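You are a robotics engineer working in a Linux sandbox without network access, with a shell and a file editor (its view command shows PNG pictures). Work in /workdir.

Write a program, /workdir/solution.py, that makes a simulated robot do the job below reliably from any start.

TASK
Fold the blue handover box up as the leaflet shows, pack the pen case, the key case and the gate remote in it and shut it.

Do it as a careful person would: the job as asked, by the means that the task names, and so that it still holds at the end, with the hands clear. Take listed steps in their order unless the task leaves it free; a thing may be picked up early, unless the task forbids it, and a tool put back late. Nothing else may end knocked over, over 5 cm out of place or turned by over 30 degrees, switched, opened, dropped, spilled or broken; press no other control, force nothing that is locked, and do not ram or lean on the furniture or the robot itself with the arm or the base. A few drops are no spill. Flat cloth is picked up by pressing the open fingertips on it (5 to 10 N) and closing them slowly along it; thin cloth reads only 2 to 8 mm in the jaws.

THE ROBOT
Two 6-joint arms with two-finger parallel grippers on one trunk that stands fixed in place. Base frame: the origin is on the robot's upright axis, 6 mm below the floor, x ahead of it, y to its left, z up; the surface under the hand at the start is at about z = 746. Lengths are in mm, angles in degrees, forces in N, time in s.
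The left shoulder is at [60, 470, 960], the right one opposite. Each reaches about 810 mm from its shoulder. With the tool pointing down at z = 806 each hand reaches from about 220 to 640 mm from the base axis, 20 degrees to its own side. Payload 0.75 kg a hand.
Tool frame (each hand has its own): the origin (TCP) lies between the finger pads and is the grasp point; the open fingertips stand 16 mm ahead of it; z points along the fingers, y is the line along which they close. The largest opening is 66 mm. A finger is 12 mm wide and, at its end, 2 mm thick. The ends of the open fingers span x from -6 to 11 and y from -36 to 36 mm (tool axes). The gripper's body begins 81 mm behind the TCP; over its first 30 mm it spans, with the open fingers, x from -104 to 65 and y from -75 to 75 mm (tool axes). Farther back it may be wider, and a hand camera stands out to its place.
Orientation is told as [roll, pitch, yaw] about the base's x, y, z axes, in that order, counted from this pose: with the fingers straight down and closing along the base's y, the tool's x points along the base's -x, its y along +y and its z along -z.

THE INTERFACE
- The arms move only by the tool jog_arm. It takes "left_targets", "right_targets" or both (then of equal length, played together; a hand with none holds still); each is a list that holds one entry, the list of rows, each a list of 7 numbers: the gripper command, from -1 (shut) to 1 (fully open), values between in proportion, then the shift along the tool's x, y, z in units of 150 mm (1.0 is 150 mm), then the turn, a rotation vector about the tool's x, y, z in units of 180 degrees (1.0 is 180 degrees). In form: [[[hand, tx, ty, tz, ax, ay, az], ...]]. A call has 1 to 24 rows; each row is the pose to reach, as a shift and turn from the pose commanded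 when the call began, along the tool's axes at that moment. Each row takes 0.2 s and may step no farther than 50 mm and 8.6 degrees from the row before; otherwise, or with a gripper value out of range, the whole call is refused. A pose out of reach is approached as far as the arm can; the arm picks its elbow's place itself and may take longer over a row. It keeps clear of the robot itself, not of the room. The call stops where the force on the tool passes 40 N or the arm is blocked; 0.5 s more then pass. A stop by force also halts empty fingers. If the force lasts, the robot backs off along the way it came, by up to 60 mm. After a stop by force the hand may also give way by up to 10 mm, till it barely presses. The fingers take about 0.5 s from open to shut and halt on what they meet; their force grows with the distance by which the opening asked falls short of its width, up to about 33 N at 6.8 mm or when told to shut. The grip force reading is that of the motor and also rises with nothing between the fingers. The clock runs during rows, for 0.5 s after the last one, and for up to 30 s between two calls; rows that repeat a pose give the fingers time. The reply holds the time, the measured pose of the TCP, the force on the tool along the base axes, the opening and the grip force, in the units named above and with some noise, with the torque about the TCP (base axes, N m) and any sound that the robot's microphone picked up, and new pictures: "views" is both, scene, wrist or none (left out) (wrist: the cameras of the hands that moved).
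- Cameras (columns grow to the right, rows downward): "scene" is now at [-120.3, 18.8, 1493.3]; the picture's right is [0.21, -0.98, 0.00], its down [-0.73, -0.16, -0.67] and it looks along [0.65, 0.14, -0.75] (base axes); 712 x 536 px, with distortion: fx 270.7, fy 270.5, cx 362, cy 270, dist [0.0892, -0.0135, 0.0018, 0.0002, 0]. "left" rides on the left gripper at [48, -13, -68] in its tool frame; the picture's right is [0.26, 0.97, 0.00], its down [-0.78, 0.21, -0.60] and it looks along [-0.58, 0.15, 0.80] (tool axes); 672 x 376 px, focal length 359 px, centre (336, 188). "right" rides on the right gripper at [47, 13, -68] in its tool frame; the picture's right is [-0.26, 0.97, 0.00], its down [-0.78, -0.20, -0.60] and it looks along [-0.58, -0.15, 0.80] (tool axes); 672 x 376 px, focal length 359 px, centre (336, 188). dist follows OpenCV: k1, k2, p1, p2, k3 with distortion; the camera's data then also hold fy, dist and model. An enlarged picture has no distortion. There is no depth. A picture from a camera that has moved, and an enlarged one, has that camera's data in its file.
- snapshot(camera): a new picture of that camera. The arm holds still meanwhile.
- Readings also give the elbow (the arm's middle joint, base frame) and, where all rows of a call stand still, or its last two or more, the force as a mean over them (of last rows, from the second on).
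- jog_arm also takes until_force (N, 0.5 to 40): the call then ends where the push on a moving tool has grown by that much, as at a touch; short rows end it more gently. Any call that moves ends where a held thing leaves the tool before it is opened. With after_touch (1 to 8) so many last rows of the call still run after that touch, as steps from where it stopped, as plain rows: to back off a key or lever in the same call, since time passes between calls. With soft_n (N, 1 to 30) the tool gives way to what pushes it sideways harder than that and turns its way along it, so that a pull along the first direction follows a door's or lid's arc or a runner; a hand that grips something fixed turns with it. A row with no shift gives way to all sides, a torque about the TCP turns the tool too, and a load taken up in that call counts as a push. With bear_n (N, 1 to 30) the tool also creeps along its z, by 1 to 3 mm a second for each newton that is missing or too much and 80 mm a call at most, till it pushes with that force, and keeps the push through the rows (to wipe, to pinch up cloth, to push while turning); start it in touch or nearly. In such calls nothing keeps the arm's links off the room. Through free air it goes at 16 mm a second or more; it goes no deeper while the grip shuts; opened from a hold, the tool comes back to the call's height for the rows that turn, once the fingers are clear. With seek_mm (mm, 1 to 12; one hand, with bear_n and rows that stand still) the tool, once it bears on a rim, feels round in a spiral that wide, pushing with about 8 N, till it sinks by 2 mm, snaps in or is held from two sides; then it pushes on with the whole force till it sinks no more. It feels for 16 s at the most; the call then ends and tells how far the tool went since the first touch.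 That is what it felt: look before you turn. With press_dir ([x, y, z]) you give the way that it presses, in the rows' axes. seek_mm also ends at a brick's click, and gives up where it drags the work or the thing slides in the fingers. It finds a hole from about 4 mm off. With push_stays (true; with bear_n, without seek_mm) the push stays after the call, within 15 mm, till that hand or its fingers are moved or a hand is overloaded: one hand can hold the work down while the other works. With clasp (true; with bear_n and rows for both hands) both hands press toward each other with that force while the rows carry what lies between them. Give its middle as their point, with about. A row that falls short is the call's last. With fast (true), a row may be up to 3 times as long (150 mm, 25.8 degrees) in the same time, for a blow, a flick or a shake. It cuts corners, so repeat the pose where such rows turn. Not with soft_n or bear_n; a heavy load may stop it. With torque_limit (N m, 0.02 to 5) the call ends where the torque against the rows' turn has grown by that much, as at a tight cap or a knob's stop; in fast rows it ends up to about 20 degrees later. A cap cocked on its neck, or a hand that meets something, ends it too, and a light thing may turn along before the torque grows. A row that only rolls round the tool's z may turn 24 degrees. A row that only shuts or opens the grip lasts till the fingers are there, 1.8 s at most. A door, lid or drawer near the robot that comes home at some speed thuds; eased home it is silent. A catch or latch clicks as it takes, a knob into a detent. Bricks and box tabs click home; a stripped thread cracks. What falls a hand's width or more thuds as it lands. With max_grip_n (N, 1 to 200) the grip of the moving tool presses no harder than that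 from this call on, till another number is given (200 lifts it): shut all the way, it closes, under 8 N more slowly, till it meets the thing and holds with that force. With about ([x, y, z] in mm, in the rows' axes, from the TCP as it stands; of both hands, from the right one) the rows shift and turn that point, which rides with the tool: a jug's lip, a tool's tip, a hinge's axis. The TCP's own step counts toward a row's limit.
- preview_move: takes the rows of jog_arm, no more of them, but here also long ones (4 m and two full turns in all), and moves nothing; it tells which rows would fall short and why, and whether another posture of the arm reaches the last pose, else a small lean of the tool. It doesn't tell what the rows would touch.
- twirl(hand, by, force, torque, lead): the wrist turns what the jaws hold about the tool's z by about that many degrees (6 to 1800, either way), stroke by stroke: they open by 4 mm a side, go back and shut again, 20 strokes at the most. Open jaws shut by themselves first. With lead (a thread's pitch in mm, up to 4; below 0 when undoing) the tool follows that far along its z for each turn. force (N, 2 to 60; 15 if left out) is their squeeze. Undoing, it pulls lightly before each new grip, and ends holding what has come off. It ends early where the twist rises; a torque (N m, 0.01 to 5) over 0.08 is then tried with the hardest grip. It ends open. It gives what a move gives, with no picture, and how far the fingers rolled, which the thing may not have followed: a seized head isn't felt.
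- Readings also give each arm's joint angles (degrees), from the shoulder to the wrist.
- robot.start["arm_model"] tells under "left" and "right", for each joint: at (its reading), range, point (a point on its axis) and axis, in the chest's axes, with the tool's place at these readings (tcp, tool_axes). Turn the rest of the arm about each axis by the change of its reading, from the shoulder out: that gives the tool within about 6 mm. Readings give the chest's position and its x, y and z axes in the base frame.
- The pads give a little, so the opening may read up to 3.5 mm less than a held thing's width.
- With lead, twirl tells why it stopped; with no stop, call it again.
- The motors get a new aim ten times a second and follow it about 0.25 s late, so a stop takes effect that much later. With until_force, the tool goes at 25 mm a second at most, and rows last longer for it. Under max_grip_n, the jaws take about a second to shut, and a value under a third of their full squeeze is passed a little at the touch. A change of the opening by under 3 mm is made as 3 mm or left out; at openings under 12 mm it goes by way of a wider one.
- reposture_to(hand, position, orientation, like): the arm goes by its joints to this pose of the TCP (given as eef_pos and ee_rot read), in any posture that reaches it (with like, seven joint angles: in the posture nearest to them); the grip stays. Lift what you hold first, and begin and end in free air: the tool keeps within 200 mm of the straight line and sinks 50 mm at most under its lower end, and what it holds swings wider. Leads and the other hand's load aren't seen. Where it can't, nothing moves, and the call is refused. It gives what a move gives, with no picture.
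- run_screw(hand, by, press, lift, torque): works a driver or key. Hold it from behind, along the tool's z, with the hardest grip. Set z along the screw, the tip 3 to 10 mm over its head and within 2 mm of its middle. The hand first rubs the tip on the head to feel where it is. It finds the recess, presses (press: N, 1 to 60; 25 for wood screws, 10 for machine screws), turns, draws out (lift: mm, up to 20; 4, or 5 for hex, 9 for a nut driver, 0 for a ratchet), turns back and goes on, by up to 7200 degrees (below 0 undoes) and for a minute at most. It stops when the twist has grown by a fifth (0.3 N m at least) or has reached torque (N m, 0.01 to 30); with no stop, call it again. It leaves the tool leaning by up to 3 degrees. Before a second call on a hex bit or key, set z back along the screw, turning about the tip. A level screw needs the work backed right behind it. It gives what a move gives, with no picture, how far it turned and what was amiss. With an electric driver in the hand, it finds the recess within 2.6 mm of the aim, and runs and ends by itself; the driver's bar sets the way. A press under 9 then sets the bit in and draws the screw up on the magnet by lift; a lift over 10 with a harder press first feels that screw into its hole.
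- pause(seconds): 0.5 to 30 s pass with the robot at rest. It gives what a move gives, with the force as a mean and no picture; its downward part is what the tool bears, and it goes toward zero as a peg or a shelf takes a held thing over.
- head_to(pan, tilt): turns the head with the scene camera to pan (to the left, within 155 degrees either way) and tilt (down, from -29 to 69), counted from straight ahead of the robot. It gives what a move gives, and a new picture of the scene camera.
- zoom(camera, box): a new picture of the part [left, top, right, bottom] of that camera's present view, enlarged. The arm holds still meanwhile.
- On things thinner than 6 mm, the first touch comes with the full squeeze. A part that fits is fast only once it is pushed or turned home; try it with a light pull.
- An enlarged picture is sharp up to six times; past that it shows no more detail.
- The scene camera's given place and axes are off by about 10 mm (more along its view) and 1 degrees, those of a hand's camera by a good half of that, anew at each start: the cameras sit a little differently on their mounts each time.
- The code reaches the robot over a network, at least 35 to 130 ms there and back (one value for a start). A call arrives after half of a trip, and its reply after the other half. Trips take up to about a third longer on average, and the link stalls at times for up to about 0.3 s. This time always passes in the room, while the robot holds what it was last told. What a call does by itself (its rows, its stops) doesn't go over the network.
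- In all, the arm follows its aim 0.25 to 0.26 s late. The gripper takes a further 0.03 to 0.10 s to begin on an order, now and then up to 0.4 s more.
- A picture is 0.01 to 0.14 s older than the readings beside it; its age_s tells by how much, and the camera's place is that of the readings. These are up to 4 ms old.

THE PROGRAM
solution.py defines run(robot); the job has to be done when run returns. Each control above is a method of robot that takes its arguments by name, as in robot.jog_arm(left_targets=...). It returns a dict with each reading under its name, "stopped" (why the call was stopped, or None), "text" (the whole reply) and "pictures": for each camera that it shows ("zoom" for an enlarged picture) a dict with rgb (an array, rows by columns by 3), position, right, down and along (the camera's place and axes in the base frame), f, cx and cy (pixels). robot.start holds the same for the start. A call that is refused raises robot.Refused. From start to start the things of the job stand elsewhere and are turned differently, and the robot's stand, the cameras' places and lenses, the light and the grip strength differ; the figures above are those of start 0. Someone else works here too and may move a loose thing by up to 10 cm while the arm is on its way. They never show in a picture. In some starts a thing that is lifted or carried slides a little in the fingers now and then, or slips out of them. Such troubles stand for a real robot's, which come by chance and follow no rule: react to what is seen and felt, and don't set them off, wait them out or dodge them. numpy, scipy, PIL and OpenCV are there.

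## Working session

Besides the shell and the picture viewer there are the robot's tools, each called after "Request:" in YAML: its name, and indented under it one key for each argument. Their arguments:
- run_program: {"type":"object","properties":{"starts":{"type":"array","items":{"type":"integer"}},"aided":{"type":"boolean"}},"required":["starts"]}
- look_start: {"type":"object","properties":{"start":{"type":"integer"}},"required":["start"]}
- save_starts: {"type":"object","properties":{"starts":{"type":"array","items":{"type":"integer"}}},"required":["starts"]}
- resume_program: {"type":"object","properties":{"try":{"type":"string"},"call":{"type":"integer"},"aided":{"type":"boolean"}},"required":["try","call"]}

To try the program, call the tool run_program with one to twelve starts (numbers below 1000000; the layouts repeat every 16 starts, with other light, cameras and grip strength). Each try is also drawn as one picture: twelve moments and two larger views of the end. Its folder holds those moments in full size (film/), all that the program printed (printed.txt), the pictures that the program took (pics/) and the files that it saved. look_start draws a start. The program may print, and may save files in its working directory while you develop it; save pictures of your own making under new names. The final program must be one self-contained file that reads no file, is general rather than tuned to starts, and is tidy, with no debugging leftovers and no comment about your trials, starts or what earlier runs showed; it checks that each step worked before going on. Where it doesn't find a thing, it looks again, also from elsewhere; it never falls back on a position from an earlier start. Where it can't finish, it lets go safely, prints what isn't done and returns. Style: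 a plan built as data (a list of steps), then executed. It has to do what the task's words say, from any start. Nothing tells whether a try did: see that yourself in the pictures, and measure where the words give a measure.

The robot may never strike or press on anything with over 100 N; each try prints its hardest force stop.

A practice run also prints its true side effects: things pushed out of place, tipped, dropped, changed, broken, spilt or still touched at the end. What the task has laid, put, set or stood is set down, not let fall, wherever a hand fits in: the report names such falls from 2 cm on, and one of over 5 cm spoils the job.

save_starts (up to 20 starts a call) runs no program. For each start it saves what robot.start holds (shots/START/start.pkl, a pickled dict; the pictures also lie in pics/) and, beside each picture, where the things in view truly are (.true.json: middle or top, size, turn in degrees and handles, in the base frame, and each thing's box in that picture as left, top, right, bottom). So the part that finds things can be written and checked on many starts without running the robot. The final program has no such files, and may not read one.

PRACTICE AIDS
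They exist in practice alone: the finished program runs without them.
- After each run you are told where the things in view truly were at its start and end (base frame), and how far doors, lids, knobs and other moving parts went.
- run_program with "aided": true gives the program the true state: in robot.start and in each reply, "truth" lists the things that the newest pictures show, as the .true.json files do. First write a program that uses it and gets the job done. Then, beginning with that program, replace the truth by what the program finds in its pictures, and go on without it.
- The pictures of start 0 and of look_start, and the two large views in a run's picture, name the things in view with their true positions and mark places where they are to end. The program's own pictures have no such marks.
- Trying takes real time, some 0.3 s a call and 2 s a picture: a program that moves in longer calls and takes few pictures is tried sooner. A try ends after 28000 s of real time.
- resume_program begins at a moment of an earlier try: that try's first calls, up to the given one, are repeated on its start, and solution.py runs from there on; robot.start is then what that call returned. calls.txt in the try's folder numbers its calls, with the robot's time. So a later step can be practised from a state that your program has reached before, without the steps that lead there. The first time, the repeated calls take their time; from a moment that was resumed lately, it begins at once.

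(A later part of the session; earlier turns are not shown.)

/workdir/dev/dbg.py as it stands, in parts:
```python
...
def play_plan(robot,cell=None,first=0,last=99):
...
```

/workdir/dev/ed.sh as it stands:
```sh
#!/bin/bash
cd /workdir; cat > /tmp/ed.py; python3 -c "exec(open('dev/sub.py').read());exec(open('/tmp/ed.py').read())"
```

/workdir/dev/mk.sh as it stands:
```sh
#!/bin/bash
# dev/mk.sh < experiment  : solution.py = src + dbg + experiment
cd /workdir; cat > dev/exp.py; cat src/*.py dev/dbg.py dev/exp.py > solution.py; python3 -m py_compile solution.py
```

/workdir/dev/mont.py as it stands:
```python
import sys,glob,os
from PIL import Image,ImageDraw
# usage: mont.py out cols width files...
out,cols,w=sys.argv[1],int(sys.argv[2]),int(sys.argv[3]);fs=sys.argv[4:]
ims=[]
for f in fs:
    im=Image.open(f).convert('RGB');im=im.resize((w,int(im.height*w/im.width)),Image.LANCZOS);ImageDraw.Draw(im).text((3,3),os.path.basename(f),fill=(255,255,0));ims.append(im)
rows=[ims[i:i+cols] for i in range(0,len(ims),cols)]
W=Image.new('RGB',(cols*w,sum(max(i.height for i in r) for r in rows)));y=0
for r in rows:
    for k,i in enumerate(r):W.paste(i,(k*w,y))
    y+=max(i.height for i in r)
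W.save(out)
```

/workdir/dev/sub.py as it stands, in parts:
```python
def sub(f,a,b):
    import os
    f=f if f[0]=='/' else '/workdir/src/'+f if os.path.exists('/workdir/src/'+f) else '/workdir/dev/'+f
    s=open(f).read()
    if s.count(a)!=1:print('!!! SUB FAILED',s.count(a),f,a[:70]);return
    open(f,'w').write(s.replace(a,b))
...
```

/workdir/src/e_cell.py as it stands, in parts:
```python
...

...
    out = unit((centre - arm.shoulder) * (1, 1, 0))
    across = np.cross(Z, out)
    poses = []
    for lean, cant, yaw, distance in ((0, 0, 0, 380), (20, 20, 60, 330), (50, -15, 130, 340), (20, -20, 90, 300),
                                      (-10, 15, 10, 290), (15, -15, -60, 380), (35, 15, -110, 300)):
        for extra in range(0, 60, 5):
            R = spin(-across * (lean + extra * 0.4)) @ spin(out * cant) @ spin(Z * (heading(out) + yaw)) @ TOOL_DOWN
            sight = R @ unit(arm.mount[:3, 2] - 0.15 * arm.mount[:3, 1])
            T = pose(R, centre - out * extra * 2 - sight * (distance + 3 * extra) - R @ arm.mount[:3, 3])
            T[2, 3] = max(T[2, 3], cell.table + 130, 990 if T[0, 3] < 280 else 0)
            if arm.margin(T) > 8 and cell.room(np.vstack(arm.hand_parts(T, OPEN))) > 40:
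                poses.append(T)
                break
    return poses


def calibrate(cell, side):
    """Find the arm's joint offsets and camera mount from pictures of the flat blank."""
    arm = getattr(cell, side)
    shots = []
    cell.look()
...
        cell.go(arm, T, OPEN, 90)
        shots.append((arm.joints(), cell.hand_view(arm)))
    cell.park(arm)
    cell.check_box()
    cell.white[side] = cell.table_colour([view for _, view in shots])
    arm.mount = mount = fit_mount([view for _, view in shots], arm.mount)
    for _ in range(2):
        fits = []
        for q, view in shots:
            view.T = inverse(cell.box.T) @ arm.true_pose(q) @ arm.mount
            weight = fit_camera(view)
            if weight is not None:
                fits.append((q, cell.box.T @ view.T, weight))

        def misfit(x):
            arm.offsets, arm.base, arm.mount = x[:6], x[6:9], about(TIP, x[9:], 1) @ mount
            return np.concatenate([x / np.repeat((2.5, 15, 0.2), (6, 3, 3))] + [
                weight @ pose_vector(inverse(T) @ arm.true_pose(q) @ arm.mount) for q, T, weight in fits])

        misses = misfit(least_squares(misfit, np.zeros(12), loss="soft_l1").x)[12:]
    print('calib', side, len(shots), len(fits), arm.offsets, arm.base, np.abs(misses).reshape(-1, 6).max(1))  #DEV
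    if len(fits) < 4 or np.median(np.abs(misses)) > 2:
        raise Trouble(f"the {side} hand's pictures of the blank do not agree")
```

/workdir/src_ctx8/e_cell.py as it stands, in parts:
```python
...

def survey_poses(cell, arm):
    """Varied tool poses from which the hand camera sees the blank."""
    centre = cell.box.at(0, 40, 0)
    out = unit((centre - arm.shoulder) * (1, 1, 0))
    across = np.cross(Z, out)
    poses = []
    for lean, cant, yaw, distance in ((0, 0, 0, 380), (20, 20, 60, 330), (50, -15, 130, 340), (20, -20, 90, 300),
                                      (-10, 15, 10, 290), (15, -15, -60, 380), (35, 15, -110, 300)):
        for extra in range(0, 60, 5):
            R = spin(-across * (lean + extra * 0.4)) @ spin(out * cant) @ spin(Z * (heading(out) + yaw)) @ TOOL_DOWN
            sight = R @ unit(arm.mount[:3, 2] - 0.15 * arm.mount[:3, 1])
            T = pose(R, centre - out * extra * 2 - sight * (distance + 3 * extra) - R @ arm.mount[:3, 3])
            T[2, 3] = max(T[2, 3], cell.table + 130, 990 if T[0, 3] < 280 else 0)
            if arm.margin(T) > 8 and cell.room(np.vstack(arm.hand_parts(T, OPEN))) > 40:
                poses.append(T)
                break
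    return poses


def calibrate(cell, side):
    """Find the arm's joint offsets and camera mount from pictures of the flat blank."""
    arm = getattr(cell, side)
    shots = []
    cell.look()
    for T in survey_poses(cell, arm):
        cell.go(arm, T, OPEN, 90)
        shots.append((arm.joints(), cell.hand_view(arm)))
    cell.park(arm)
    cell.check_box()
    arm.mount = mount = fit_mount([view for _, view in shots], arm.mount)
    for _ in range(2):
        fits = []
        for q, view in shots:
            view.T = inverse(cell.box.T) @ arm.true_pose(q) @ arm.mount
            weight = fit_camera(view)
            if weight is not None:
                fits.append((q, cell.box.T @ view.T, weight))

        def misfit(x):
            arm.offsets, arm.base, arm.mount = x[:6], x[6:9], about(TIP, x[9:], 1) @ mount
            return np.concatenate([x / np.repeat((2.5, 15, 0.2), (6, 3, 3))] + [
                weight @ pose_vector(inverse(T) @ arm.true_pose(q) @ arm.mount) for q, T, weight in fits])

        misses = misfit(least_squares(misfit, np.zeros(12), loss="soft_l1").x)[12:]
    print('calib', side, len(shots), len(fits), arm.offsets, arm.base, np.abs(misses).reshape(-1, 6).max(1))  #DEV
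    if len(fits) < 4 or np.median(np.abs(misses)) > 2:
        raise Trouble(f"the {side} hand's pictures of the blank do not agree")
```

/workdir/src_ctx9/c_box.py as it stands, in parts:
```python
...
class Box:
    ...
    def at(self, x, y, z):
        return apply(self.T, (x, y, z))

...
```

```bash
cd /workdir && bash dev/ed.sh <<'E'
sub('e_cell.py','''def survey_poses(cell, arm):
    """Varied tool poses from which the hand camera sees the blank."""
    centre = cell.box.at(0, 40, 0)
''','''def survey_poses(cell, arm, centre):
    """Varied tool poses from which the hand camera looks at a point."""
''')
sub('e_cell.py','for T in survey_poses(cell, arm):','for T in survey_poses(cell, arm, cell.box.at(0, 40, 0)):')
E
bash dev/mk.sh <<'E'
@experiment
def run(robot): play_plan(robot)
E
cp -r src src_ctx9; echo ok
```

```text
ok
```

Request:
run_program:
  starts: [0,3,4,5]
  aided: true

```text
start 0: the program ran to its end; ended at 1116 s after 442 calls; force stops 2, the hardest at 45 N; side effects: none; picture: runs/083_start0/film.png
truly, at the start (base frame, mm): blue handover box middle [463.0, 194.0, 748.0], turned -6.0 degrees; pen case middle [538.0, -149.0, 761.0], turned -81.0 degrees; blue handover box inside top [464.0, 196.0, 749.0], turned -6.0 degrees; key case middle [408.0, -139.0, 761.0], turned -78.0 degrees; gate remote middle [477.0, -176.0, 760.0], turned -90.0 degrees; blue handover box left front ear middle [333.0, 103.0, 748.0], turned to -0.0 degrees (shut 90.0, open 0.0); blue handover box left side middle [344.0, 207.0, 748.0], turned to 0.0 degrees (shut 90.0, open 0.0); handover goods tray middle [475.0, -156.0, 751.0], turned -83.0 degrees; blue handover box front wall middle [452.0, 90.0, 748.0], turned to -0.0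 degrees (shut 90.0, open 0.0); blue handover box wall top middle [449.0, 61.0, 748.0], turned to -0.0 degrees (shut 90.0, open 0.0); blue handover box left back ear middle [356.0, 311.0, 748.0], turned to 0.0 degrees (shut 90.0, open 0.0); blue handover box inner wall middle [446.0, 33.0, 748.0], turned to -0.0 degrees (shut 90.0, open 0.0); blue handover box back wall middle [475.0, 298.0, 748.0], turned to -0.0 degrees (shut 90.0, open 0.0); blue handover box right front ear middle [571.0, 77.0, 748.0], turned to -0.0 degrees (shut 90.0, open 0.0); blue handover box right side middle [582.0, 181.0, 748.0], turned to 0.0 degrees (shut 90.0, open 0.0); blue handover box left lid wing middle [377.0, 412.0, 748.0], turned to 0.0 degrees (shut 90.0, open 0.0)
truly, at the end (base frame, mm): blue handover box middle [453.0, 98.0, 748.0], turned 18.0 degrees; pen case middle [538.0, -149.0, 761.0], turned -81.0 degrees; blue handover box inside top [453.0, 100.0, 750.0], turned 18.0 degrees; key case middle [408.0, -139.0, 761.0], turned -78.0 degrees; gate remote middle [477.0, -176.0, 760.0], turned -90.0 degrees; blue handover box lid flap middle [359.0, 382.0, 748.0], turned to 0.0 degrees (shut 90.0, open 0.0); blue handover box lid middle [389.0, 292.0, 748.0], turned to -0.0 degrees (shut 90.0, open 0.0); blue handover box right lid wing middle [491.0, 330.0, 748.0], turned to 0.1 degrees (shut 90.0, open 0.0); blue handover box left lid wing middle [284.0, 261.0, 748.0], turned to 0.0 degrees (shut 90.0, open 0.0)
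truly, parts that move: blue handover box left front ear turns from 90 (shut) to 0 (open) degrees: -0 at the start, -0.6 to 139.1 on the way, 82.4 at the end; blue handover box left side turns from 90 (shut) to 0 (open) degrees: 0 at the start, 0 to 133.6 on the way, 79.3 at the end; blue handover box front wall turns from 90 (shut) to 0 (open) degrees: -0 at the start, -0 to 93.9 on the way, 52.6 at the end; blue handover box wall top turns from 90 (shut) to 0 (open) degrees: -0 at the start, -0.1 to 69.3 on the way, 31.3 at the end; blue handover box left back ear turns from 90 (shut) to 0 (open) degrees: 0 at the start, 0 to 145 on the way, 85.6 at the end; blue handover box inner wall turns from 90 (shut) to 0 (open) degrees: -0 at the start, -0.1 to 90.9 on the way, 43.4 at the end; blue handover box back wall turns from 90 (shut) to 0 (open) degrees: -0 at the start, -0.4 to 0.3 on the way, 0 at the end; blue handover box right front ear turns from 90 (shut) to 0 (open) degrees: -0 at the start, -0.3 to 134.1 on the way, 79.4 at the end

start 3: the program ran to its end; ended at 667 s after 291 calls; force stops 0; side effects: none; picture: runs/083_start3/film.png
truly, at the start (base frame, mm): blue handover box middle [360.0, 173.0, 745.0], turned 26.0 degrees; pen case middle [445.0, -178.0, 758.0], turned -88.0 degrees; blue handover box inside top [359.0, 174.0, 746.0], turned 26.0 degrees; key case middle [316.0, -154.0, 758.0], turned -85.0 degrees; gate remote middle [381.0, -198.0, 757.0], turned -97.0 degrees; blue handover box left side middle [253.0, 119.0, 745.0], turned to 0.0 degrees (shut 90.0, open 0.0); blue handover box front wall middle [407.0, 79.0, 745.0], turned to -0.0 degrees (shut 90.0, open 0.0); blue handover box left front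 ear middle [300.0, 25.0, 745.0], turned to -0.0 degrees (shut 90.0, open 0.0); blue handover box wall top middle [420.0, 53.0, 745.0], turned to -0.0 degrees (shut 90.0, open 0.0); blue handover box back wall middle [314.0, 266.0, 745.0], turned to -0.0 degrees (shut 90.0, open 0.0); blue handover box left back ear middle [207.0, 213.0, 745.0], turned to 0.0 degrees (shut 90.0, open 0.0); blue handover box inner wall middle [432.0, 27.0, 745.0], turned to -0.0 degrees (shut 90.0, open 0.0); blue handover box right side middle [467.0, 226.0, 745.0], turned to -0.0 degrees (shut 90.0, open 0.0); blue handover box right front ear middle [514.0, 132.0, 745.0], turned to -0.0 degrees (shut 90.0, open 0.0); blue handover box right back ear middle [421.0, 319.0, 745.0], turned to 0.0 degrees (shut 90.0, open 0.0); blue handover box lid middle [269.0, 356.0, 745.0], turned to -0.0 degrees (shut 90.0, open 0.0)
truly, at the end (base frame, mm): blue handover box middle [392.0, 139.0, 745.0], turned 57.0 degrees; pen case middle [445.0, -178.0, 758.0], turned -88.0 degrees; blue handover box inside top [390.0, 140.0, 746.0], turned 57.0 degrees; key case middle [316.0, -154.0, 758.0], turned -85.0 degrees; gate remote middle [381.0, -198.0, 757.0], turned -97.0 degrees; blue handover box right lid wing middle [276.0, 343.0, 745.0], turned to 0.1 degrees (shut 90.0, open 0.0); blue handover box right back ear middle [358.0, 279.0, 770.0], turned to 0.1 degrees (shut 90.0, open 0.0)
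truly, parts that move: blue handover box left side turns from 90 (shut) to 0 (open) degrees: 0 at the start, 0 to 133.4 on the way, 73.1 at the end; blue handover box front wall turns from 90 (shut) to 0 (open) degrees: -0 at the start, -0 to 0.3 on the way, 0 at the end; blue handover box left front ear turns from 90 (shut) to 0 (open) degrees: -0 at the start, -0.2 to -0 on the way, -0.2 at the end; blue handover box wall top turns from 90 (shut) to 0 (open) degrees: -0 at the start, -0 to -0 on the way, 0 at the end; blue handover box back wall turns from 90 (shut) to 0 (open) degrees: -0 at the start, -0.5 to 0.1 on the way, -0 at the end; blue handover box left back ear turns from 90 (shut) to 0 (open) degrees: 0 at the start, 0 to 142.3 on the way, 84.8 at the end; blue handover box inner wall turns from 90 (shut) to 0 (open) degrees: -0 at the start, -0 to -0 on the way, -0 at the end; blue handover box right side turns from 90 (shut) to 0 (open) degrees: -0 at the start, -0 to 130.1 on the way, 76.1 at the end

start 4: the program ran to its end; ended at 975 s after 387 calls; force stops 2, the hardest at 45 N; side effects: none; picture: runs/083_start4/film.png
truly, at the start (base frame, mm): blue handover box middle [433.0, 88.0, 749.0], turned -2.0 degrees; pen case middle [443.0, -246.0, 762.0], turned -86.0 degrees; blue handover box inside top [433.0, 89.0, 750.0], turned -2.0 degrees; key case middle [314.0, -226.0, 762.0], turned -83.0 degrees; gate remote middle [380.0, -268.0, 761.0], turned -95.0 degrees; handover goods tray middle [379.0, -248.0, 752.0], turned -88.0 degrees; blue handover box left side middle [313.0, 91.0, 749.0], turned to 0.0 degrees (shut 90.0, open 0.0); blue handover box left front ear middle [310.0, -14.0, 749.0], turned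 to -0.0 degrees (shut 90.0, open 0.0); blue handover box left back ear middle [316.0, 195.0, 749.0], turned to 0.0 degrees (shut 90.0, open 0.0); blue handover box front wall middle [430.0, -17.0, 749.0], turned to -0.0 degrees (shut 90.0, open 0.0); blue handover box wall top middle [429.0, -46.0, 749.0], turned to -0.0 degrees (shut 90.0, open 0.0); blue handover box back wall middle [436.0, 192.0, 749.0], turned to -0.0 degrees (shut 90.0, open 0.0); blue handover box inner wall middle [428.0, -74.0, 749.0], turned to -0.0 degrees (shut 90.0, open 0.0); blue handover box left lid wing middle [330.0, 298.0, 749.0], turned to 0.0 degrees (shut 90.0, open 0.0); blue handover box lid middle [439.0, 292.0, 749.0], turned to 0.0 degrees (shut 90.0, open 0.0); blue handover box right side middle [552.0, 84.0, 749.0], turned to 0.0 degrees (shut 90.0, open 0.0)
truly, at the end (base frame, mm): blue handover box middle [403.0, 133.0, 749.0], turned 24.0 degrees; pen case middle [443.0, -246.0, 762.0], turned -86.0 degrees; blue handover box inside top [402.0, 134.0, 751.0], turned 24.0 degrees; key case middle [314.0, -226.0, 762.0], turned -83.0 degrees; gate remote middle [380.0, -268.0, 761.0], turned -95.0 degrees; blue handover box lid flap middle [279.0, 405.0, 749.0], turned to 0.0 degrees (shut 90.0, open 0.0); blue handover box right lid wing middle [416.0, 367.0, 749.0], turned to 0.1 degrees (shut 90.0, open 0.0); blue handover box lid middle [318.0, 319.0, 749.0], turned to 0.0 degrees (shut 90.0, open 0.0); blue handover box left lid wing middle [218.0, 276.0, 749.0], turned to 0.0 degrees (shut 90.0, open 0.0); handover goods tray middle [379.0, -248.0, 752.0], turned -88.0 degrees; blue handover box right back ear middle [436.0, 235.0, 781.0], turned to 82.1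 degrees (shut 90.0, open 0.0); blue handover box back wall middle [360.0, 228.0, 749.0], turned to -0.0 degrees (shut 90.0, open 0.0)
truly, parts that move: blue handover box left side turns from 90 (shut) to 0 (open) degrees: 0 at the start, 0 to 133.2 on the way, 78.9 at the end; blue handover box left front ear turns from 90 (shut) to 0 (open) degrees: -0 at the start, -0.1 to 139.5 on the way, 82.4 at the end; blue handover box left back ear turns from 90 (shut) to 0 (open) degrees: 0 at the start, 0 to 144 on the way, 85.2 at the end; blue handover box front wall turns from 90 (shut) to 0 (open) degrees: -0 at the start, -0 to 94 on the way, 51.6 at the end; blue handover box wall top turns from 90 (shut) to 0 (open) degrees: -0 at the start, -0 to 58.8 on the way, 32.8 at the end; blue handover box back wall turns from 90 (shut) to 0 (open) degrees: -0 at the start, -2.5 to 0.2 on the way, -0 at the end; blue handover box inner wall turns from 90 (shut) to 0 (open) degrees: -0 at the start, -0 to 49.2 on the way, 24 at the end; blue handover box left lid wing turns from 90 (shut) to 0 (open) degrees: 0 at the start, 0 to 0 on the way, 0 at the end

start 5: the program ran to its end; ended at 601 s after 246 calls; force stops 0; side effects: keybox goods was pushed out of place; keybox left front ear is still touched; picture: runs/083_start5/film.png
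truly, at the start (base frame, mm): blue handover box middle [397.0, 264.0, 740.0], turned 8.0 degrees; pen case middle [407.0, -95.0, 754.0], turned -84.0 degrees; blue handover box inside top [397.0, 266.0, 742.0], turned 8.0 degrees; key case middle [278.0, -79.0, 754.0], turned -81.0 degrees; gate remote middle [345.0, -119.0, 753.0], turned -93.0 degrees; handover goods tray middle [343.0, -99.0, 744.0], turned -86.0 degrees; blue handover box back wall middle [382.0, 368.0, 740.0], turned to -0.0 degrees (shut 90.0, open 0.0); blue handover box right back ear middle [501.0, 384.0, 740.0], turned to 0.0 degrees (shut 90.0, open 0.0); blue handover box right side middle [515.0, 281.0, 740.0], turned to 0.0 degrees (shut 90.0, open 0.0); blue handover box left front ear middle [293.0, 144.0, 740.0], turned to -0.0 degrees (shut 90.0, open 0.0); blue handover box lid middle [368.0, 467.0, 740.0], turned to 0.0 degrees (shut 90.0, open 0.0); blue handover box left back ear middle [264.0, 351.0, 740.0], turned to 0.0 degrees (shut 90.0, open 0.0); blue handover box inner wall middle [419.0, 104.0, 740.0], turned to -0.0 degrees (shut 90.0, open 0.0); blue handover box left side middle [278.0, 248.0, 740.0], turned to 0.0 degrees (shut 90.0, open 0.0); blue handover box right lid wing middle [476.0, 485.0, 740.0], turned to 0.0 degrees (shut 90.0, open 0.0); blue handover box front wall middle [411.0, 161.0, 740.0], turned to -0.0 degrees (shut 90.0, open 0.0)
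truly, at the end (base frame, mm): blue handover box middle [315.0, 80.0, 740.0], turned -50.0 degrees; pen case middle [359.0, -213.0, 754.0], turned -98.0 degrees; blue handover box inside top [317.0, 81.0, 742.0], turned -50.0 degrees; key case middle [236.0, -172.0, 754.0], turned -96.0 degrees; gate remote middle [293.0, -224.0, 753.0], turned -107.0 degrees; blue handover box left lid wing middle [403.0, 297.0, 740.0], turned to 0.2 degrees (shut 90.0, open 0.0)
truly, parts that move: blue handover box back wall turns from 90 (shut) to 0 (open) degrees: -0 at the start, -0.5 to 0.2 on the way, -0 at the end; blue handover box right back ear turns from 90 (shut) to 0 (open) degrees: 0 at the start, 0 to 0.2 on the way, -0 at the end; blue handover box right side turns from 90 (shut) to 0 (open) degrees: 0 at the start, 0 to 133.5 on the way, 78.2 at the end; blue handover box left front ear turns from 90 (shut) to 0 (open) degrees: -0 at the start, -0.1 to 46.3 on the way, 32.6 at the end; blue handover box lid turns from 90 (shut) to 0 (open) degrees: 0 at the start, 0 to 0.1 on the way, 0 at the end; blue handover box left back ear turns from 90 (shut) to 0 (open) degrees: 0 at the start, 0 to 105.7 on the way, 61.7 at the end; blue handover box inner wall turns from 90 (shut) to 0 (open) degrees: -0 at the start, -0 to -0 on the way, 0 at the end; blue handover box left side turns from 90 (shut) to 0 (open) degrees: 0 at the start, 0 to 133.7 on the way, 83 at the end
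```

```bash
cd /workdir; cut -c1-200 runs/083_start0/log.txt
```

```text
== 0 find the flat blank
   cpu 1 clock 14 box[463, 194, 748],-6,t0 
SAVED 0 at call 9
== 1 find the tray and the leaflet's stand
map 0.35 [528.5 186.1] 2 0.59 [ 465.5 -173.9] 96
stand 187.5792691769345 6
   cpu 0 clock 14 box[463, 194, 748],-6,t0 
SAVED 1 at call 10
== 2 calibrate the left hand
[11 14s] look  607/619 [459. 181.] -7 
calib left 7 7 [-0.7 -0.2  0.3  1.4 -0.5  0.9] [ -3.8 -13.1   6.7] [1.2 1.5 1.8 2.1 1.5 2.  3. ]
   cpu 2 clock 51 box[463, 194, 748],-6,t0 
SAVED 2 at call 28
== 3 calibrate the right hand
[29 51s] look  607/619 [459. 181.] -7 
calib right 7 7 [-1.   0.1 -0.1  1.6  1.5 -1.8] [-6.1 -9.6  7. ] [0.9 1.9 1.7 1.1 2.2 1.2 1.9]
   cpu 3 clock 92 box[463, 194, 748],-6,t0 
SAVED 3 at call 47
== 4 raise the box's left side
[48 92s] look  607/619 [458. 181.] -7 L=0.3
  stroke left 0 1 0 0.2
[53 104s] pressed -2.3 tip [-87.9  -0.1   2.2] F [-0.2 -0.2 22.7] w 66.0 0.0 box[463, 194, 748],-6,t0 
[54 106s] pinched -2.0 tip [-90.5   0.8   2.2] F [ 0.1  0.9 29.7] w 55.4 12.6 box[461, 195, 748],-6,t0 
[56 119s] held 15.2 tip [-89.9   0.7   2.6] F [-7.5  0.6 25. ] w 54.5 13.4 box[461, 194, 748],-7,t0 L=19.1
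[58 123s] look  372/383 [458. 181.] -7 L=6.4(5.9)
  stroke left 0 1 0 0.2
[60 127s] pressed 0.1 tip [-89.5   1.    2.2] F [-1.1  2.3 24.7] w 64.0 0.0 box[463, 194, 748],-7,t0 L=5.9
[61 129s] pinched 0.1 tip [-92.3   1.4   2.3] F [-0.9  2.3 24.5] w 52.5 8.4 box[461, 194, 748],-7,t0 
[63 139s] held 24.1 tip [-91.7   1.1   2.9] F [-10.6   0.1  25.8] w 50.5 10.3 box[462, 193, 748],-7,t0 L=30.6
  TXT 64 stopped in row 2 (left hand): the force on the tool passed its limit at 45 N (the readings are from after the stop); the commanded pose is now the measured one
While trying to raise the box's left side: the left arm was stopped
[65 139s] trouble tip [-117.     0.5   15.2] F [ 0.6  0.1 -0.1] w 55.1 0.1 box[463, 193, 748],-7,t0 L=12.8
[71 149s] look  587/596 [461. 179.] -7 L=13.4
  stroke left 0 -1 0 0.2
[75 159s] pressed -0.2 tip [-88.3  -0.8   2.4] F [ 2.3 -1.3 18.3] w 63.0 0.1 box[466, 192, 748],-7,t0 
[76 161s] pinched 0.4 tip [-91.1  -0.2   2.2] F [-2.5  1.2 25.8] w 54.1 12.6 box[463, 193, 748],-7,t0 
[78 172s] held 45.4 tip [-92.3   0.1   4. ] F [-10.   -1.5  22.3] w 46.9 10.8 box[466, 192, 748],-7,t0 L=57.3
[81 178s] look  399/408 [466. 181.] -6 L=31.2(30.4)
  stroke left 0 -1 0 0.4
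[83 182s] pressed -0.3 tip [-88.6  -0.1   2.6] F [ 2.4 -0.9 18.6] w 53.8 0.1 box[471, 193, 748],-6,t0 L=30.4
[84 184s] pinched 0.3 tip [-93.1   0.9   2.3] F [ 0.6 -1.2 22.8] w 39.6 7.0 box[468, 194, 748],-6,t0 L=40.2
[86 195s] held 45.0 tip [-91.3   0.6   3.5] F [-8.6 -1.  21.6] w 35.3 0.1 box[469, 194, 748],-6,t0 L=88.7
[89 201s] look  390/408 [469. 182.] -6 L=52.5(51.5)
  stroke left 0 -1 0 0.5
[92 206s] pressed -0.1 tip [-87.5   0.4   2.2] F [ 3.1 -1.5 16.7] w 46.5 0.0 box[474, 195, 748],-6,t0 L=51.5
[93 210s] shut tip [-95.1   1.2   2. ] F [-7.7  2.8 19.6] w 1.7 32.5 box[471, 195, 748],-6,t0 L=90.4
[96 228s] over 47.2 tip [-85.4   2.8   3.6] F [-4.7  2.3 10.4] w 2.0 32.7 box[477, 194, 748],-8,t0 L=133.6
[100 236s] look  518/532 [472. 180.] -7 L=78.9(78.9)
   cpu 3 clock 236 box[477, 193, 748],-7,t0 L=78.9
SAVED 4 at call 100
== 5 raise the box's right side
[101 236s] look  526/535 [473. 180.] -7 R=-0.5(0.5)
  plan 1.1 [428. 210.] 43 [0.0, 0.0]
  stroke left -20 1 0 0.0
[107 252s] clamp tip [-98.8 -12.8  23.5] F [-2.1  0.7  1.4] w 1.7 33.0 box[477, 194, 748],-7,t0 
[112 261s] look  382/469 [428. 209.] 43 
  stroke left 0 -1 0 0.0
[120 274s] pressed -1.7 tip [88.1 -1.   2.3] F [-3.   3.3 20.6] w 64.4 1.0 box[432, 222, 748],43,t0 
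[121 276s] pinched -1.6 tip [88.5 -1.2  2.3] F [ 0.9 -7.3 19.3] w 56.1 13.2 box[432, 222, 748],43,t0 
[123 289s] held 14.0 tip [87.8 -0.2  2.7] F [ 4.4 -1.7 21. ] w 45.2 0.2 box[432, 220, 748],44,t0 
[125 293s] look  625/717 [427. 207.] 44 R=-0.5(0.8)
  stroke left 0 -1 0 0.0
[128 298s] pressed -2.0 tip [90.8  0.8  2.4] F [-0.8 -0.8 20.6] w 61.7 1.0 box[431, 220, 748],44,t0 
[129 300s] pinched -1.6 tip [90.8  0.8  2.4] F [ 1.1 -5.1 22.5] w 53.5 12.6 box[432, 220, 748],44,t0 
[131 311s] held 22.2 tip [89.1  1.9  2.9] F [ 7.6 -2.7 20.1] w 46.5 0.1 box[431, 216, 748],46,t0 R=2.7
[133 315s] look  618/718 [427. 203.] 45 R=1.3(2.7)
  stroke left 0 -1 0 0.0
[135 320s] pressed -1.8 tip [90.4 -1.4  2.1] F [-1.4  0.6 20.8] w 64.0 1.0 box[431, 215, 748],45,t0 
[136 322s] pinched -1.4 tip [91.  -1.1  2.2] F [ 2.3 -6.2 22.4] w 53.8 12.8 box[431, 216, 748],45,t0 
[138 335s] held 14.2 tip [88.8  1.2  2.7] F [ 6.1 -5.  20.3] w 50.8 11.7 box[429, 211, 748],47,t0 R=18.9
[140 339s] look  610/716 [424. 197.] 47 R=4.2(5.6)
  stroke left 0 -1 0 0.0
[145 346s] pressed -1.5 tip [87.8 -1.1  2.2] F [-1.4  0.2 22.8] w 64.4 1.3 box[428, 210, 748],47,t0 R=5.6
[146 348s] pinched -1.6 tip [88.2 -1.   2.2] F [ 1.5 -9.  21.7] w 56.1 12.6 box[428, 210, 748],47,t0 
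[148 359s] held 22.4 tip [86.1  0.8  3. ] F [ 5.6 -1.2 24.3] w 50.5 9.7 box[425, 205, 748],50,t0 R=30.1
[150 363s] look  619/737 [421. 192.] 49 R=11.1(12.6)
  stroke left 0 -1 0 0.0
[152 367s] pressed 0.4 tip [88.4  0.2  2.3] F [ 0.   1.3 23.9] w 61.4 0.5 box[425, 205, 748],50,t0 R=12.6
[153 369s] pinched 0.6 tip [89.1  0.5  2.3] F [ 1.2 -6.5 23. ] w 54.1 10.5 box[425, 205, 748],50,t0 
[155 380s] held 43.2 tip [85.5  3.6  4.1] F [ 6.  -0.  26.5] w 46.5 3.6 box[421, 196, 748],53,t0 R=55.4
[158 386s] look  570/734 [418. 183.] 53 R=27.3(28.6)
  stroke left 0 -1 0 0.0
[160 391s] pressed 0.4 tip [88.1  0.2  2.4] F [-1.3  5.2 21.1] w 55.8 0.2 box[423, 196, 748],53,t0 R=28.6
[161 393s] pinched 0.5 tip [89.1  0.4  2.2] F [-1.1  0.3 20.8] w 43.9 7.8 box[423, 196, 748],53,t0 R=38.4
[163 403s] held 42.9 tip [84.9  2.8  3.5] F [ 7.3 -1.6 25.1] w 37.6 0.0 box[420, 194, 748],54,t0 R=87.6
[166 410s] look  599/725 [417. 180.] 53 R=53.7(50.8)
  stroke left 0 -1 0 0.0
[168 414s] pressed 0.2 tip [87.1 -0.2  2.3] F [-0.9  0.3 20.8] w 46.5 0.1 box[422, 192, 748],53,t0 R=50.8
[169 419s] shut tip [92.4 -0.2  2.4] F [ 2.6 -5.7 12.7] w 1.7 33.3 box[421, 191, 748],53,t0 R=88.7
[172 436s] over 46.7 tip [89.7  3.9  3.4] F [ 1.7 -0.4 17.6] w 2.0 33.2 box[419, 192, 748],55,t0 L=78.0 R=133.5
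[176 444s] look  615/746 [415. 176.] 54 R=80.1(78.8)
   cpu 5 clock 444 box[419, 188, 748],54,t0 R=78.8
SAVED 5 at call 176
== 6 turn in the left back ear
[177 444s] look  621/746 [415. 176.] 54 L=76.9(78.0) LB=1.0(0.0)
  ear plan 15 [92, 40, 1] 9.4
[182 455s] pressed 4.1 tip [-54.3  73.2   2.3] F [ 0.8  0.7 22.1] w 65.7 0.1 box[419, 188, 748],54,t0 
[185 472s] swept tip [-55.5  78.    2.4] F [ 1.2  6.7 20.2] w 3.6 4.1 box[418, 186, 748],54,t0 L=86.4 LB=85.2
[188 478s] look FAILED 493/618 [420. 173.] 54 L=77.7(79.0) LB=49.0(49.0)
[190 483s] look  617/739 [420. 173.] 54 L=77.9 LB=49.7
  ear plan 71 [142, 40, 1] 9.1
[198 497s] pressed 4.2 tip [-70.5  46.3   2.3] F [ 0.1 -1.  16.4] w 63.7 0.6 box[425, 185, 748],54,t0 L=79.0 LB=49.0
[200 510s] swept tip [-68.8  49.7   2.5] F [ 1.   3.8 19.9] w 3.6 4.9 box[425, 178, 748],50,t0 L=76.3 LB=129.5
[203 516s] look  418/533 [425. 162.] 50 L=74.2(75.7) LB=76.5(76.2)
  ear plan 84 [152, 50, 1] 13.1
[206 523s] pressed 4.0 tip [-72.   30.9   2.5] F [-0.2 -1.8 17.7] w 65.7 0.1 box[429, 174, 748],50,t0 LB=76.2
  TXT 207 stopped in row 19 (left hand): the held thing left the tool; the commanded pose is now the measured one
[209 538s] swept tip [-69.7  35.1   2.3] F [ 1.6  6.7 18.4] w 3.0 1.7 box[429, 169, 748],47,t0 LB=145.0
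[212 544s] look  452/565 [427. 150.] 47 L=73.5(74.9) LB=86.0(86.2)
   cpu 3 clock 544 box[431, 163, 748],47,t0 L=74.9 LB=86.2
SAVED 6 at call 212
== 7 turn in the left front ear
[213 544s] look  437/568 [427. 151.] 47 L=73.3(74.9) LF=-0.7(-0.5)
  plan 0.3 [427. 151.] 27 [0.0, 0.0]
  stroke left -20 1 0 0.0
[220 559s] clamp tip [-100.9  -15.2   24.4] F [-0.1 -0.4  0.9] w 1.7 33.2 box[431, 163, 748],47,t0 L=73.2
[225 567s] look  404/435 [427. 149.] 28 
  ear plan 14 [80, 40, 1] 6.6
[230 577s] pressed 4.3 tip [-54.2 -83.5   2.6] F [-0.8  2.4 18.6] w 65.3 0.0 box[432, 162, 748],28,t0 
[232 591s] swept tip [-54.7 -84.4   2.6] F [ 1.8 -8.1 12.9] w 3.0 1.1 box[431, 160, 748],28,t0 L=87.4 LF=79.1
[235 596s] look  566/611 [428. 152.] 27 L=78.1(79.3) LF=45.5(45.0)
  ear plan 67 [140, 40, 1] 7.4
[239 606s] pressed 4.0 tip [-68.1 -44.3   2.5] F [-0.8  5.8 21.1] w 65.7 0.2 box[432, 165, 748],27,t0 L=79.3 LF=45.0
[242 623s] swept tip [-67.3 -44.1   2.4] F [ 2.  -4.7 13.7] w 3.6 0.0 box[433, 163, 748],28,t0 L=78.0 LF=139.1
[245 629s] look  564/614 [426. 151.] 27 L=76.8(77.9) LF=83.3(82.4)
   cpu 4 clock 629 box[430, 164, 748],27,t0 LF=82.4
SAVED 7 at call 245
== 8 turn in the right front ear
[246 629s] look FAILED 562/614 [426. 151.] 27 R=79.2(78.3) RF=-9.0(-0.3)
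[249 636s] look  684/738 [426. 151.] 27 R=79.1 RF=-0.7
  plan 0.7 [411. 151.] 67 [0.0, 0.0]
  stroke left -20 1 0 0.0
[255 650s] clamp tip [-100.3  -15.8   24.7] F [-0.7  1.7  8.2] w 1.7 32.6 box[429, 163, 748],27,t0 L=76.4
[260 658s] look  175/324 [410. 151.] 66 
  ear plan 13 [90, 40, -1] 9.6
[267 670s] pressed 4.6 tip [ 55.  -74.2   2.6] F [ 0.1  0.5 19.4] w 66.0 0.0 box[416, 164, 748],66,t0 
[270 688s] swept tip [ 61.  -76.2   2.5] F [ 1.3 -5.7 14.2] w 3.3 2.3 box[409, 170, 748],63,t0 R=87.4 RF=82.6
[273 694s] look FAILED 498/695 [402. 152.] 63 R=80.3(79.0) RF=46.0(47.3)
[275 699s] look  521/716 [402. 151.] 63 R=79.8(79.0) RF=46.6
  ear plan 68 [140, 40, -1] 8.1
[281 712s] pressed 4.3 tip [ 69.6 -45.2   2.5] F [-0.8  1.3 19.2] w 65.3 1.2 box[407, 164, 748],63,t0 R=79.0 RF=47.3
[284 730s] swept tip [ 68.9 -43.9   2.7] F [-1.3 -3.4 13.6] w 3.0 2.7 box[403, 169, 748],62,t0 R=77.3 RF=134.1
[287 735s] look  539/735 [399. 157.] 62 R=77.5(76.5) RF=78.3(79.0)
   cpu 5 clock 735 box[404, 169, 748],63,t0 RF=79.0
SAVED 8 at call 287
== 9 turn in the right back ear
[288 735s] look  541/735 [399. 157.] 62 R=77.5(76.5) RB=0.6(-0.0)
  ear plan 15 [92, 40, 1] 8.8
[292 746s] pressed 4.1 tip [53.6 74.5  2.2] F [-1.4  0.2 21.5] w 64.0 0.1 box[404, 169, 748],63,t0 
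[295 764s] swept tip [54.4 78.1  2.1] F [ 0.7  3.5 22.2] w 3.3 1.9 box[404, 172, 748],63,t0 R=86.3 RB=86.9
[298 770s] look  537/732 [402. 155.] 62 R=79.7(78.8) RB=50.3(49.9)
  ear plan 71 [142, 40, 1] 8.3
[302 779s] pressed 3.9 tip [70.1 43.9  2.4] F [-0.1 -2.9 20.3] w 65.7 0.0 box[407, 167, 748],62,t0 R=78.8 RB=49.9
[304 792s] swept tip [67.4 48.9  2.3] F [ 0.7  9.4 22.2] w 3.3 1.1 box[404, 169, 748],63,t0 RB=136.3
[307 798s] look  536/728 [405. 155.] 62 R=78.6(78.0) RB=80.9(80.6)
  ear plan 88 [152, 50, 1] 15.2
[309 804s] pressed 3.7 tip [71.3 31.1  2.5] F [ 1.3 -1.4 17.4] w 65.3 0.1 box[410, 168, 748],63,t0 RB=80.6
[311 817s] swept tip [67.5 36.   2.2] F [-1.2  4.8 23.9] w 3.3 0.3 box[405, 169, 748],63,t0 R=77.0 RB=147.5
[314 823s] look  478/666 [407. 157.] 63 R=77.1(75.6) RB=88.1(87.9)
   cpu 3 clock 823 box[412, 170, 748],63,t0 R=75.6 RB=87.9
SAVED 9 at call 314
== 10 raise the front wall
[315 823s] look  478/665 [407. 157.] 63 F=-0.6(0.0)
  plan 1.1 [422. 172.] 23 [0.0, 0.3]
  stroke left -20 1 0 0.0
[320 835s] clamp tip [-100.8  -15.6   24.2] F [1.1 0.6 2.7] w 1.7 33.0 box[411, 168, 748],63,t0 
[322 839s] look  398/425 [421. 170.] 23 
  stroke right -10 1 0 0.3
[334 860s] under tip [ -49.9 -170.6   17.8] F [ 1.8  1.1 -4.7] w 66.0 0.1 box[424, 187, 748],24,t0 L=77.8 F=9.7 T=5.0 I=4.3
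[337 876s] up tip [ -46.1 -118.8   83.6] F [-7.9 -6.   0. ] w 66.0 0.0 box[424, 187, 748],24,t0 F=57.0 T=7.4 I=6.5
[340 882s] look  367/414 [420. 174.] 24 F=31.7(30.3)
   cpu 2 clock 882 box[424, 187, 748],24,t0 F=30.3 T=1.3 I=1.3
SAVED 10 at call 340
== 11 roll the inner wall over into its slots
  plan 0.8 [420. 114.] 24 [0.0, 0.0, 0.0, 0.2]
[345 891s] look  344/388 [421. 113.] 23 
  stroke left 0 -1 0 0.0
[351 903s] look  553/613 [423. 112.] 23 
  stroke right -25 1 0 0.0
[358 918s] bent tip [  -4.2 -137.5   15.4] F [-10.   -4.    6.3] w 2.6 14.4 box[427, 125, 748],24,t0 F=6.2 T=13.4 I=45.1
[361 936s] bent tip [  -2.8 -128.     8.8] F [-6.9 -4.9  4.6] w 3.0 32.8 box[427, 125, 748],24,t0 T=69.3 I=23.7
[364 945s] look  616/664 [423. 113.] 24 F=7.4(11.3) T=44.3(39.0)
SAVED bent at call 364
  stroke right -35 1 0.65 0.2
[368 960s] rolled tip [-21.5 -60.3  62.8] F [-5.9 -4.5  4.4] w 61.7 0.2 box[427, 125, 748],24,t0 LF=98.1 RF=101.9 F=70.3 T=63.3 I=32.5
[370 967s] rolled tip [-19.8 -34.9  56.9] F [-0.6 -0.3 15.5] w 51.2 4.7 box[427, 125, 748],24,t0 L=81.9 R=81.8 LF=111.3 RF=114.7 F=92.9 T=45.7 I=43.0
  TXT 371 stopped in row 7 (right hand): the force on the tool passed its limit at 44 N (the readings are from after the stop); the commanded pose is now the measured one
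While trying to roll the inner wall over into its slots: the right arm was stopped
[372 969s] trouble tip [ 4.8 35.8  2.5] F [-2.1  3.   5. ] w 0.0 25.7 box[427, 125, 748],24,t0 L=83.4 R=83.4 RF=101.7 F=91.5 T=53.5 I=37.5
  plan 11.9 [468.  98.] 34 [0.0, 0.4, 5.8, 5.1]
  stroke left -20 1 0 0.0
[391 1007s] clamp tip [-98.8 -13.9  24.8] F [-0.1  1.2  1.4] w 1.7 33.5 box[427, 128, 748],24,t0 L=76.2 R=79.3 LF=82.3 RF=79.0 F=50.6 T=39.3 I=21.8
[397 1016s] look  233/323 [466.  98.] 34 F=7.4(50.4)
  stroke left -15 -1 0 0.4
[403 1027s] look  526/686 [471.  99.] 34 R=81.2(78.8) F=7.4(50.3)
SAVED bent at call 403
  stroke right -42 1 0.65 7.4
[408 1046s] rolled tip [-33.7 -60.1  59.5] F [-9.7 -3.3  6.2] w 61.1 0.2 box[475, 112, 748],34,t0 L=78.1 LF=111.0 RF=109.9 F=93.9 T=47.0 I=23.6
[410 1052s] rolled tip [-31.8 -37.5  58.4] F [-0.  -1.8 19.5] w 52.8 4.2 box[475, 112, 748],34,t0 L=79.9 LF=104.4 RF=104.7 F=92.7 T=32.1 I=55.9
[412 1059s] rolled tip [-14.2 -66.6  59.6] F [ 4.   2.9 19.5] w 10.2 2.5 box[477, 114, 748],34,t0 L=81.0 R=81.6 LF=91.4 RF=97.5 F=88.3 T=36.6 I=61.9
[413 1060s] clamp tip [-13.8 -74.1  59.6] F [ 2.4  0.5 17.3] w 0.0 23.8 box[477, 114, 748],34,t0 LF=94.7 RF=94.8 F=90.0 T=41.4 I=46.1
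While trying to roll the inner wall over into its slots: the right hand missed the card
[414 1060s] trouble tip [-2.2 36.3  3.4] F [-0.5  2.5 31.5] w 0.0 25.1 box[477, 114, 748],34,t0 
  stroke left -15 -1 0 0.4
[427 1088s] look FAILED 562/735 [449.  85.] 18 L=77.4(79.3) F=7.4(52.6) T=44.3(31.3) I=20.0(43.4)
While trying to roll the inner wall over into its slots: the box was moved
[428 1088s] trouble tip [-0.5 36.6 78.2] F [-1.6  5.   2.1] w 0.0 26.2 box[453, 98, 748],18,t0 L=79.3 R=79.3 LF=82.4 RF=79.4 F=52.6 T=31.3 I=43.4
  stroke left -15 -1 0 0.4
[435 1104s] look FAILED 562/738 [449.  85.] 18 L=77.5(79.3) F=7.4(52.6) T=44.3(31.3) I=20.0(43.4)
While trying to roll the inner wall over into its slots: the box was moved
[436 1104s] trouble tip [ 0.4 34.3 78.3] F [-2.1  4.4  2.3] w 0.0 22.9 box[453, 98, 748],18,t0 
   cpu 13 clock 1113 box[453, 98, 748],18,t0 
NOT DONE
```

```bash
cd /workdir; cat > dev/lg.sh <<'E'
#!/bin/bash
# dev/lg.sh run_start firststep laststep [pattern] : part of a log
cd /workdir; D=$(ls -d runs/$1* | head -1)
awk -v a=$2 -v b=$3 '/^== /{s=$2} s>=a && s<=b' $D/log.txt | grep -v '^SAVED\|^   cpu' | grep -E "${4:-.}" | sed -E 's/ +/ /g; s/\[ /[/g; s/ \]/]/g; s/, 7[0-9][0-9]\]/]/; s/,t0//; s/\(the readings are from after the stop\)//; s/; the commanded pose is now the measured one//' | cut -c1-190
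E
chmod +x dev/lg.sh; for s in 3 4 5; do echo "#### $s"; dev/lg.sh 083_start$s 0 30 '^==|While|FAILED|TXT|NOT DONE|plan [0-9]+\.|Trace|Error'; done
```

```text
#### 3
== 0 find the flat blank
== 1 find the tray and the leaflet's stand
== 2 calibrate the left hand
== 3 calibrate the right hand
== 4 raise the box's left side
 plan 0.3 [391. 154.] 26 [0.0, 0.0]
== 5 raise the box's right side
[134 329s] look FAILED 438/485 [415. 165.] 23 R=11.4(0.2)
 plan 0.4 [400. 165.] 43 [0.0, 0.0]
== 6 turn in the left back ear
 TXT 246 stopped in row 19 (left hand): the held thing left the tool
[251 612s] look FAILED 224/430 [393. 125.] 58 L=76.7(75.7) LB=80.7(79.3)
[256 620s] look FAILED 453/731 [393. 125.] 58 L=76.8 LB=80.1
== 7 turn in the left front ear
[269 652s] look FAILED 237/442 [392. 120.] 56 L=74.2(73.1) LF=-0.4(-0.2)
[272 659s] look FAILED 446/728 [392. 120.] 56 L=74.5 LF=-0.2
[274 659s] look FAILED 446/728 [392. 120.] 56 L=74.4 LF=-0.1
While trying to turn in the left front ear: the box does not look as it should
[276 659s] look FAILED 445/727 [392. 120.] 56 L=74.5 LF=-0.1
[277 659s] look FAILED 445/727 [392. 120.] 56 L=74.5 LF=-0.0
[279 659s] look FAILED 445/727 [392. 120.] 56 L=74.5 LF=-0.0
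While trying to turn in the left front ear: the box does not look as it should
[281 659s] look FAILED 445/727 [392. 120.] 56 L=74.5 LF=-0.1
[282 659s] look FAILED 445/727 [392. 120.] 56 L=74.5 LF=-0.1
[284 659s] look FAILED 445/727 [392. 120.] 56 L=74.5 LF=-0.0
While trying to turn in the left front ear: the box does not look as it should
[286 659s] look FAILED 445/727 [392. 120.] 56 L=74.5 LF=-0.1
[287 659s] look FAILED 445/727 [392. 120.] 56 L=74.5 LF=0.0
[289 659s] look FAILED 445/727 [392. 120.] 56 L=74.5 LF=-0.1
While trying to turn in the left front ear: the box does not look as it should
NOT DONE
#### 4
== 0 find the flat blank
== 1 find the tray and the leaflet's stand
== 2 calibrate the left hand
== 3 calibrate the right hand
== 4 raise the box's left side
 plan 0.4 [408. 91.] -2 [0.0, 0.0]
 TXT 77 stopped in row 1 (left hand): the force on the tool passed its limit at 45 N 
While trying to raise the box's left side: the left arm was stopped
== 5 raise the box's right side
 plan 1.3 [379. 150.] 36 [0.0, 0.0]
== 6 turn in the left back ear
 plan 0.4 [378. 129.] 45 [0.0, 0.0]
[193 475s] look FAILED 423/628 [380. 130.] 45 L=76.1(78.2) LB=49.0(50.8)
== 7 turn in the left front ear
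 plan 0.3 [380. 150.] 44 [0.0, 0.0]
== 8 turn in the right front ear
[247 616s] look FAILED 417/614 [376. 155.] 44 R=79.0(78.1) RF=4.0(-0.0)
[262 659s] look FAILED 482/706 [373. 158.] 44 R=78.9(78.2) RF=57.1(57.1)
== 9 turn in the right back ear
== 10 raise the front wall
 plan 0.4 [405. 163.] 25 [0.0, 0.0]
== 11 roll the inner wall over into its slots
 plan 0.8 [404. 120.] 25 [0.0, 0.4, 0.0, 0.0]
 TXT 350 stopped in row 5 (right hand): the force on the tool passed its limit at 43 N 
While trying to roll the inner wall over into its slots: the right arm was stopped
[364 934s] look FAILED 465/736 [410. 122.] 25 RB=82.2(82.1) F=6.0(51.6) T=41.0(32.8)
While trying to roll the inner wall over into its slots: the box was moved
[372 949s] look FAILED 464/736 [410. 122.] 25 RB=82.2(82.1) F=6.0(51.6) T=41.0(32.8)
While trying to roll the inner wall over into its slots: the box was moved
[380 964s] look FAILED 466/739 [410. 122.] 25 RB=82.2(82.1) F=6.0(51.6) T=41.0(32.8)
While trying to roll the inner wall over into its slots: the box was moved
NOT DONE
#### 5
== 0 find the flat blank
== 1 find the tray and the leaflet's stand
== 2 calibrate the left hand
== 3 calibrate the right hand
== 4 raise the box's left side
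 plan 1.0 [429. 210.] 8 [0.0, 0.3]
== 5 raise the box's right side
 plan 1.0 [412. 243.] 27 [0.3, 0.0]
== 6 turn in the left back ear
[211 549s] look FAILED 40/449 [393. 229.] 36 L=60.0(80.6) LF=0.0(33.9) LB=120.0(14.1)
[213 554s] look FAILED 34/619 [369. 211.] 40 L=60.0 LB=-9.0(14.1)
[225 588s] look FAILED 325/624 [317. 86.] -50 L=83.3(83.0) LF=0.0(32.6) LB=60.1(61.7)
[227 593s] look FAILED 455/756 [317. 85.] -50 L=83.1 LB=59.2
[229 593s] look FAILED 456/756 [317. 85.] -50 L=83.1 LB=59.3
While trying to turn in the left back ear: the box does not look as it should
[231 593s] look FAILED 456/756 [317. 85.] -50 L=83.1 LB=59.3
[232 593s] look FAILED 455/756 [317. 85.] -50 L=83.1 LB=59.2
[234 593s] look FAILED 457/757 [317. 85.] -50 L=83.1 LB=59.3
While trying to turn in the left back ear: the box does not look as it should
[236 593s] look FAILED 457/756 [317. 85.] -50 L=83.1 LB=59.2
[237 593s] look FAILED 457/756 [317. 85.] -50 L=83.1 LB=59.4
[239 593s] look FAILED 455/757 [317. 85.] -50 L=83.1 LB=59.4
While trying to turn in the left back ear: the box does not look as it should
[241 593s] look FAILED 456/757 [317. 85.] -50 L=83.1 LB=59.5
[242 593s] look FAILED 457/757 [317. 85.] -50 L=83.1 LB=59.3
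[244 593s] look FAILED 456/756 [317. 85.] -50 L=83.1 LB=59.2
While trying to turn in the left back ear: the box does not look as it should
NOT DONE
```

```bash
cd /workdir && dev/lg.sh 083_start5 5 6 | tail -n +22 | head -32; rm -f pics/m.png; python3 dev/mont.py pics/m.png 3 560 runs/083_start3/my/0272.png runs/083_start5/my/0211.png runs/083_start5/my/0227.png runs/083_start0/my/0288.png runs/083_start0/my/0188.png runs/083_start0/my/0246.png
```

```text
 stroke left 0 -1 0 0.0
[129 314s] pressed -1.7 tip [91.3 -1.9 2.3] F [0.9 -2.8 18.8] w 64.0 1.3 box[396, 229],30 
[130 316s] pinched -1.4 tip [91.6 -2. 2.4] F [3.3 -6.2 22.2] w 53.2 12.8 box[396, 229],30 
[132 326s] held 23.1 tip [88.6 -0. 3.2] F [8.1 -5.1 18.5] w 45.1 0.0 box[393, 227],31 
[134 331s] look 598/723 [395. 233.] 30 R=-0.4(0.8)
 stroke left 0 -1 0 0.0
[136 336s] pressed -1.8 tip [89.1 -0.6 2.3] F [-0.9 -1.4 20.] w 64.7 2.6 box[392, 227],31 
[137 338s] pinched -1.4 tip [89.5 -0.5 2.6] F [2.4 -5.1 21.9] w 55.9 12.7 box[392, 227],31 R=1.2
[139 351s] held 14.5 tip [88. 0.6 2.9] F [6.9 -4. 21.3] w 48.0 0.1 box[389, 224],32 
[141 355s] look 605/723 [392. 230.] 32 R=-0.1(1.2)
 stroke left 0 -1 0 0.0
[143 359s] pressed -1.9 tip [90.7 -0.1 2.3] F [-1.9 0.2 21.1] w 62.0 2.1 box[389, 224],32 
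[144 361s] pinched -1.4 tip [91.1 -0. 2.4] F [2.1 -5.5 22.9] w 54.3 12.6 box[389, 224],32 
[146 372s] held 23.1 tip [87.1 1.3 3.3] F [6.4 -4.6 20.1] w 45.8 0.0 box[386, 219],34 R=6.6
[148 376s] look 589/723 [389. 224.] 34 R=5.4(6.6)
 stroke left 0 -1 0 0.0
[154 384s] pressed -1.3 tip [89.9 -0.7 2.2] F [0.2 -2.7 19.3] w 63.8 0.9 box[386, 218],34 
[155 386s] pinched -1.6 tip [90.3 -0.7 2.6] F [1.3 -5.1 22.2] w 54.6 13.0 box[386, 219],34 
[157 399s] held 14.5 tip [88.4 1.5 3.2] F [7.3 -5.5 18.5] w 49.1 6.6 box[382, 214],36 R=23.4
[159 403s] look 580/724 [384. 219.] 36 R=6.4(7.6)
 stroke left 0 -1 0 0.0
[165 411s] pressed 0.5 tip [90.2 0.5 2.4] F [-2.1 1.8 23.2] w 63.4 0.7 box[381, 214],37 R=7.6
[166 413s] pinched 0.2 tip [90.4 0.5 2.3] F [2.1 -4.4 26.2] w 54.3 12.9 box[381, 214],37 
[168 423s] held 23.0 tip [86.9 1.6 3.4] F [6.1 -2.3 21.6] w 50.2 10.7 box[378, 208],39 R=30.2
[170 427s] look 571/723 [381. 213.] 39 R=10.6(12.4)
 stroke left 0 -1 0 0.0
[173 432s] pressed 0.4 tip [87.7 -0. 2.4] F [-1.1 0. 20.2] w 63.6 1.0 box[378, 208],39 R=12.4
[174 434s] pinched 0.7 tip [88.2 0.1 2.4] F [-0.7 -1.5 24.6] w 55.7 12.2 box[378, 208],39 
[176 445s] held 44.0 tip [85.3 2.5 4.3] F [5. -5.2 22.8] w 47.1 10.2 box[372, 201],42 R=55.5
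[179 451s] look 542/724 [376. 207.] 42 R=27.2(29.1)
 stroke left 0 -1 0 0.0
[181 456s] pressed 0.3 tip [88.3 0.4 2.4] F [-1.4 0.8 22.8] w 56.1 0.4 box[374, 201],42 R=29.1
```

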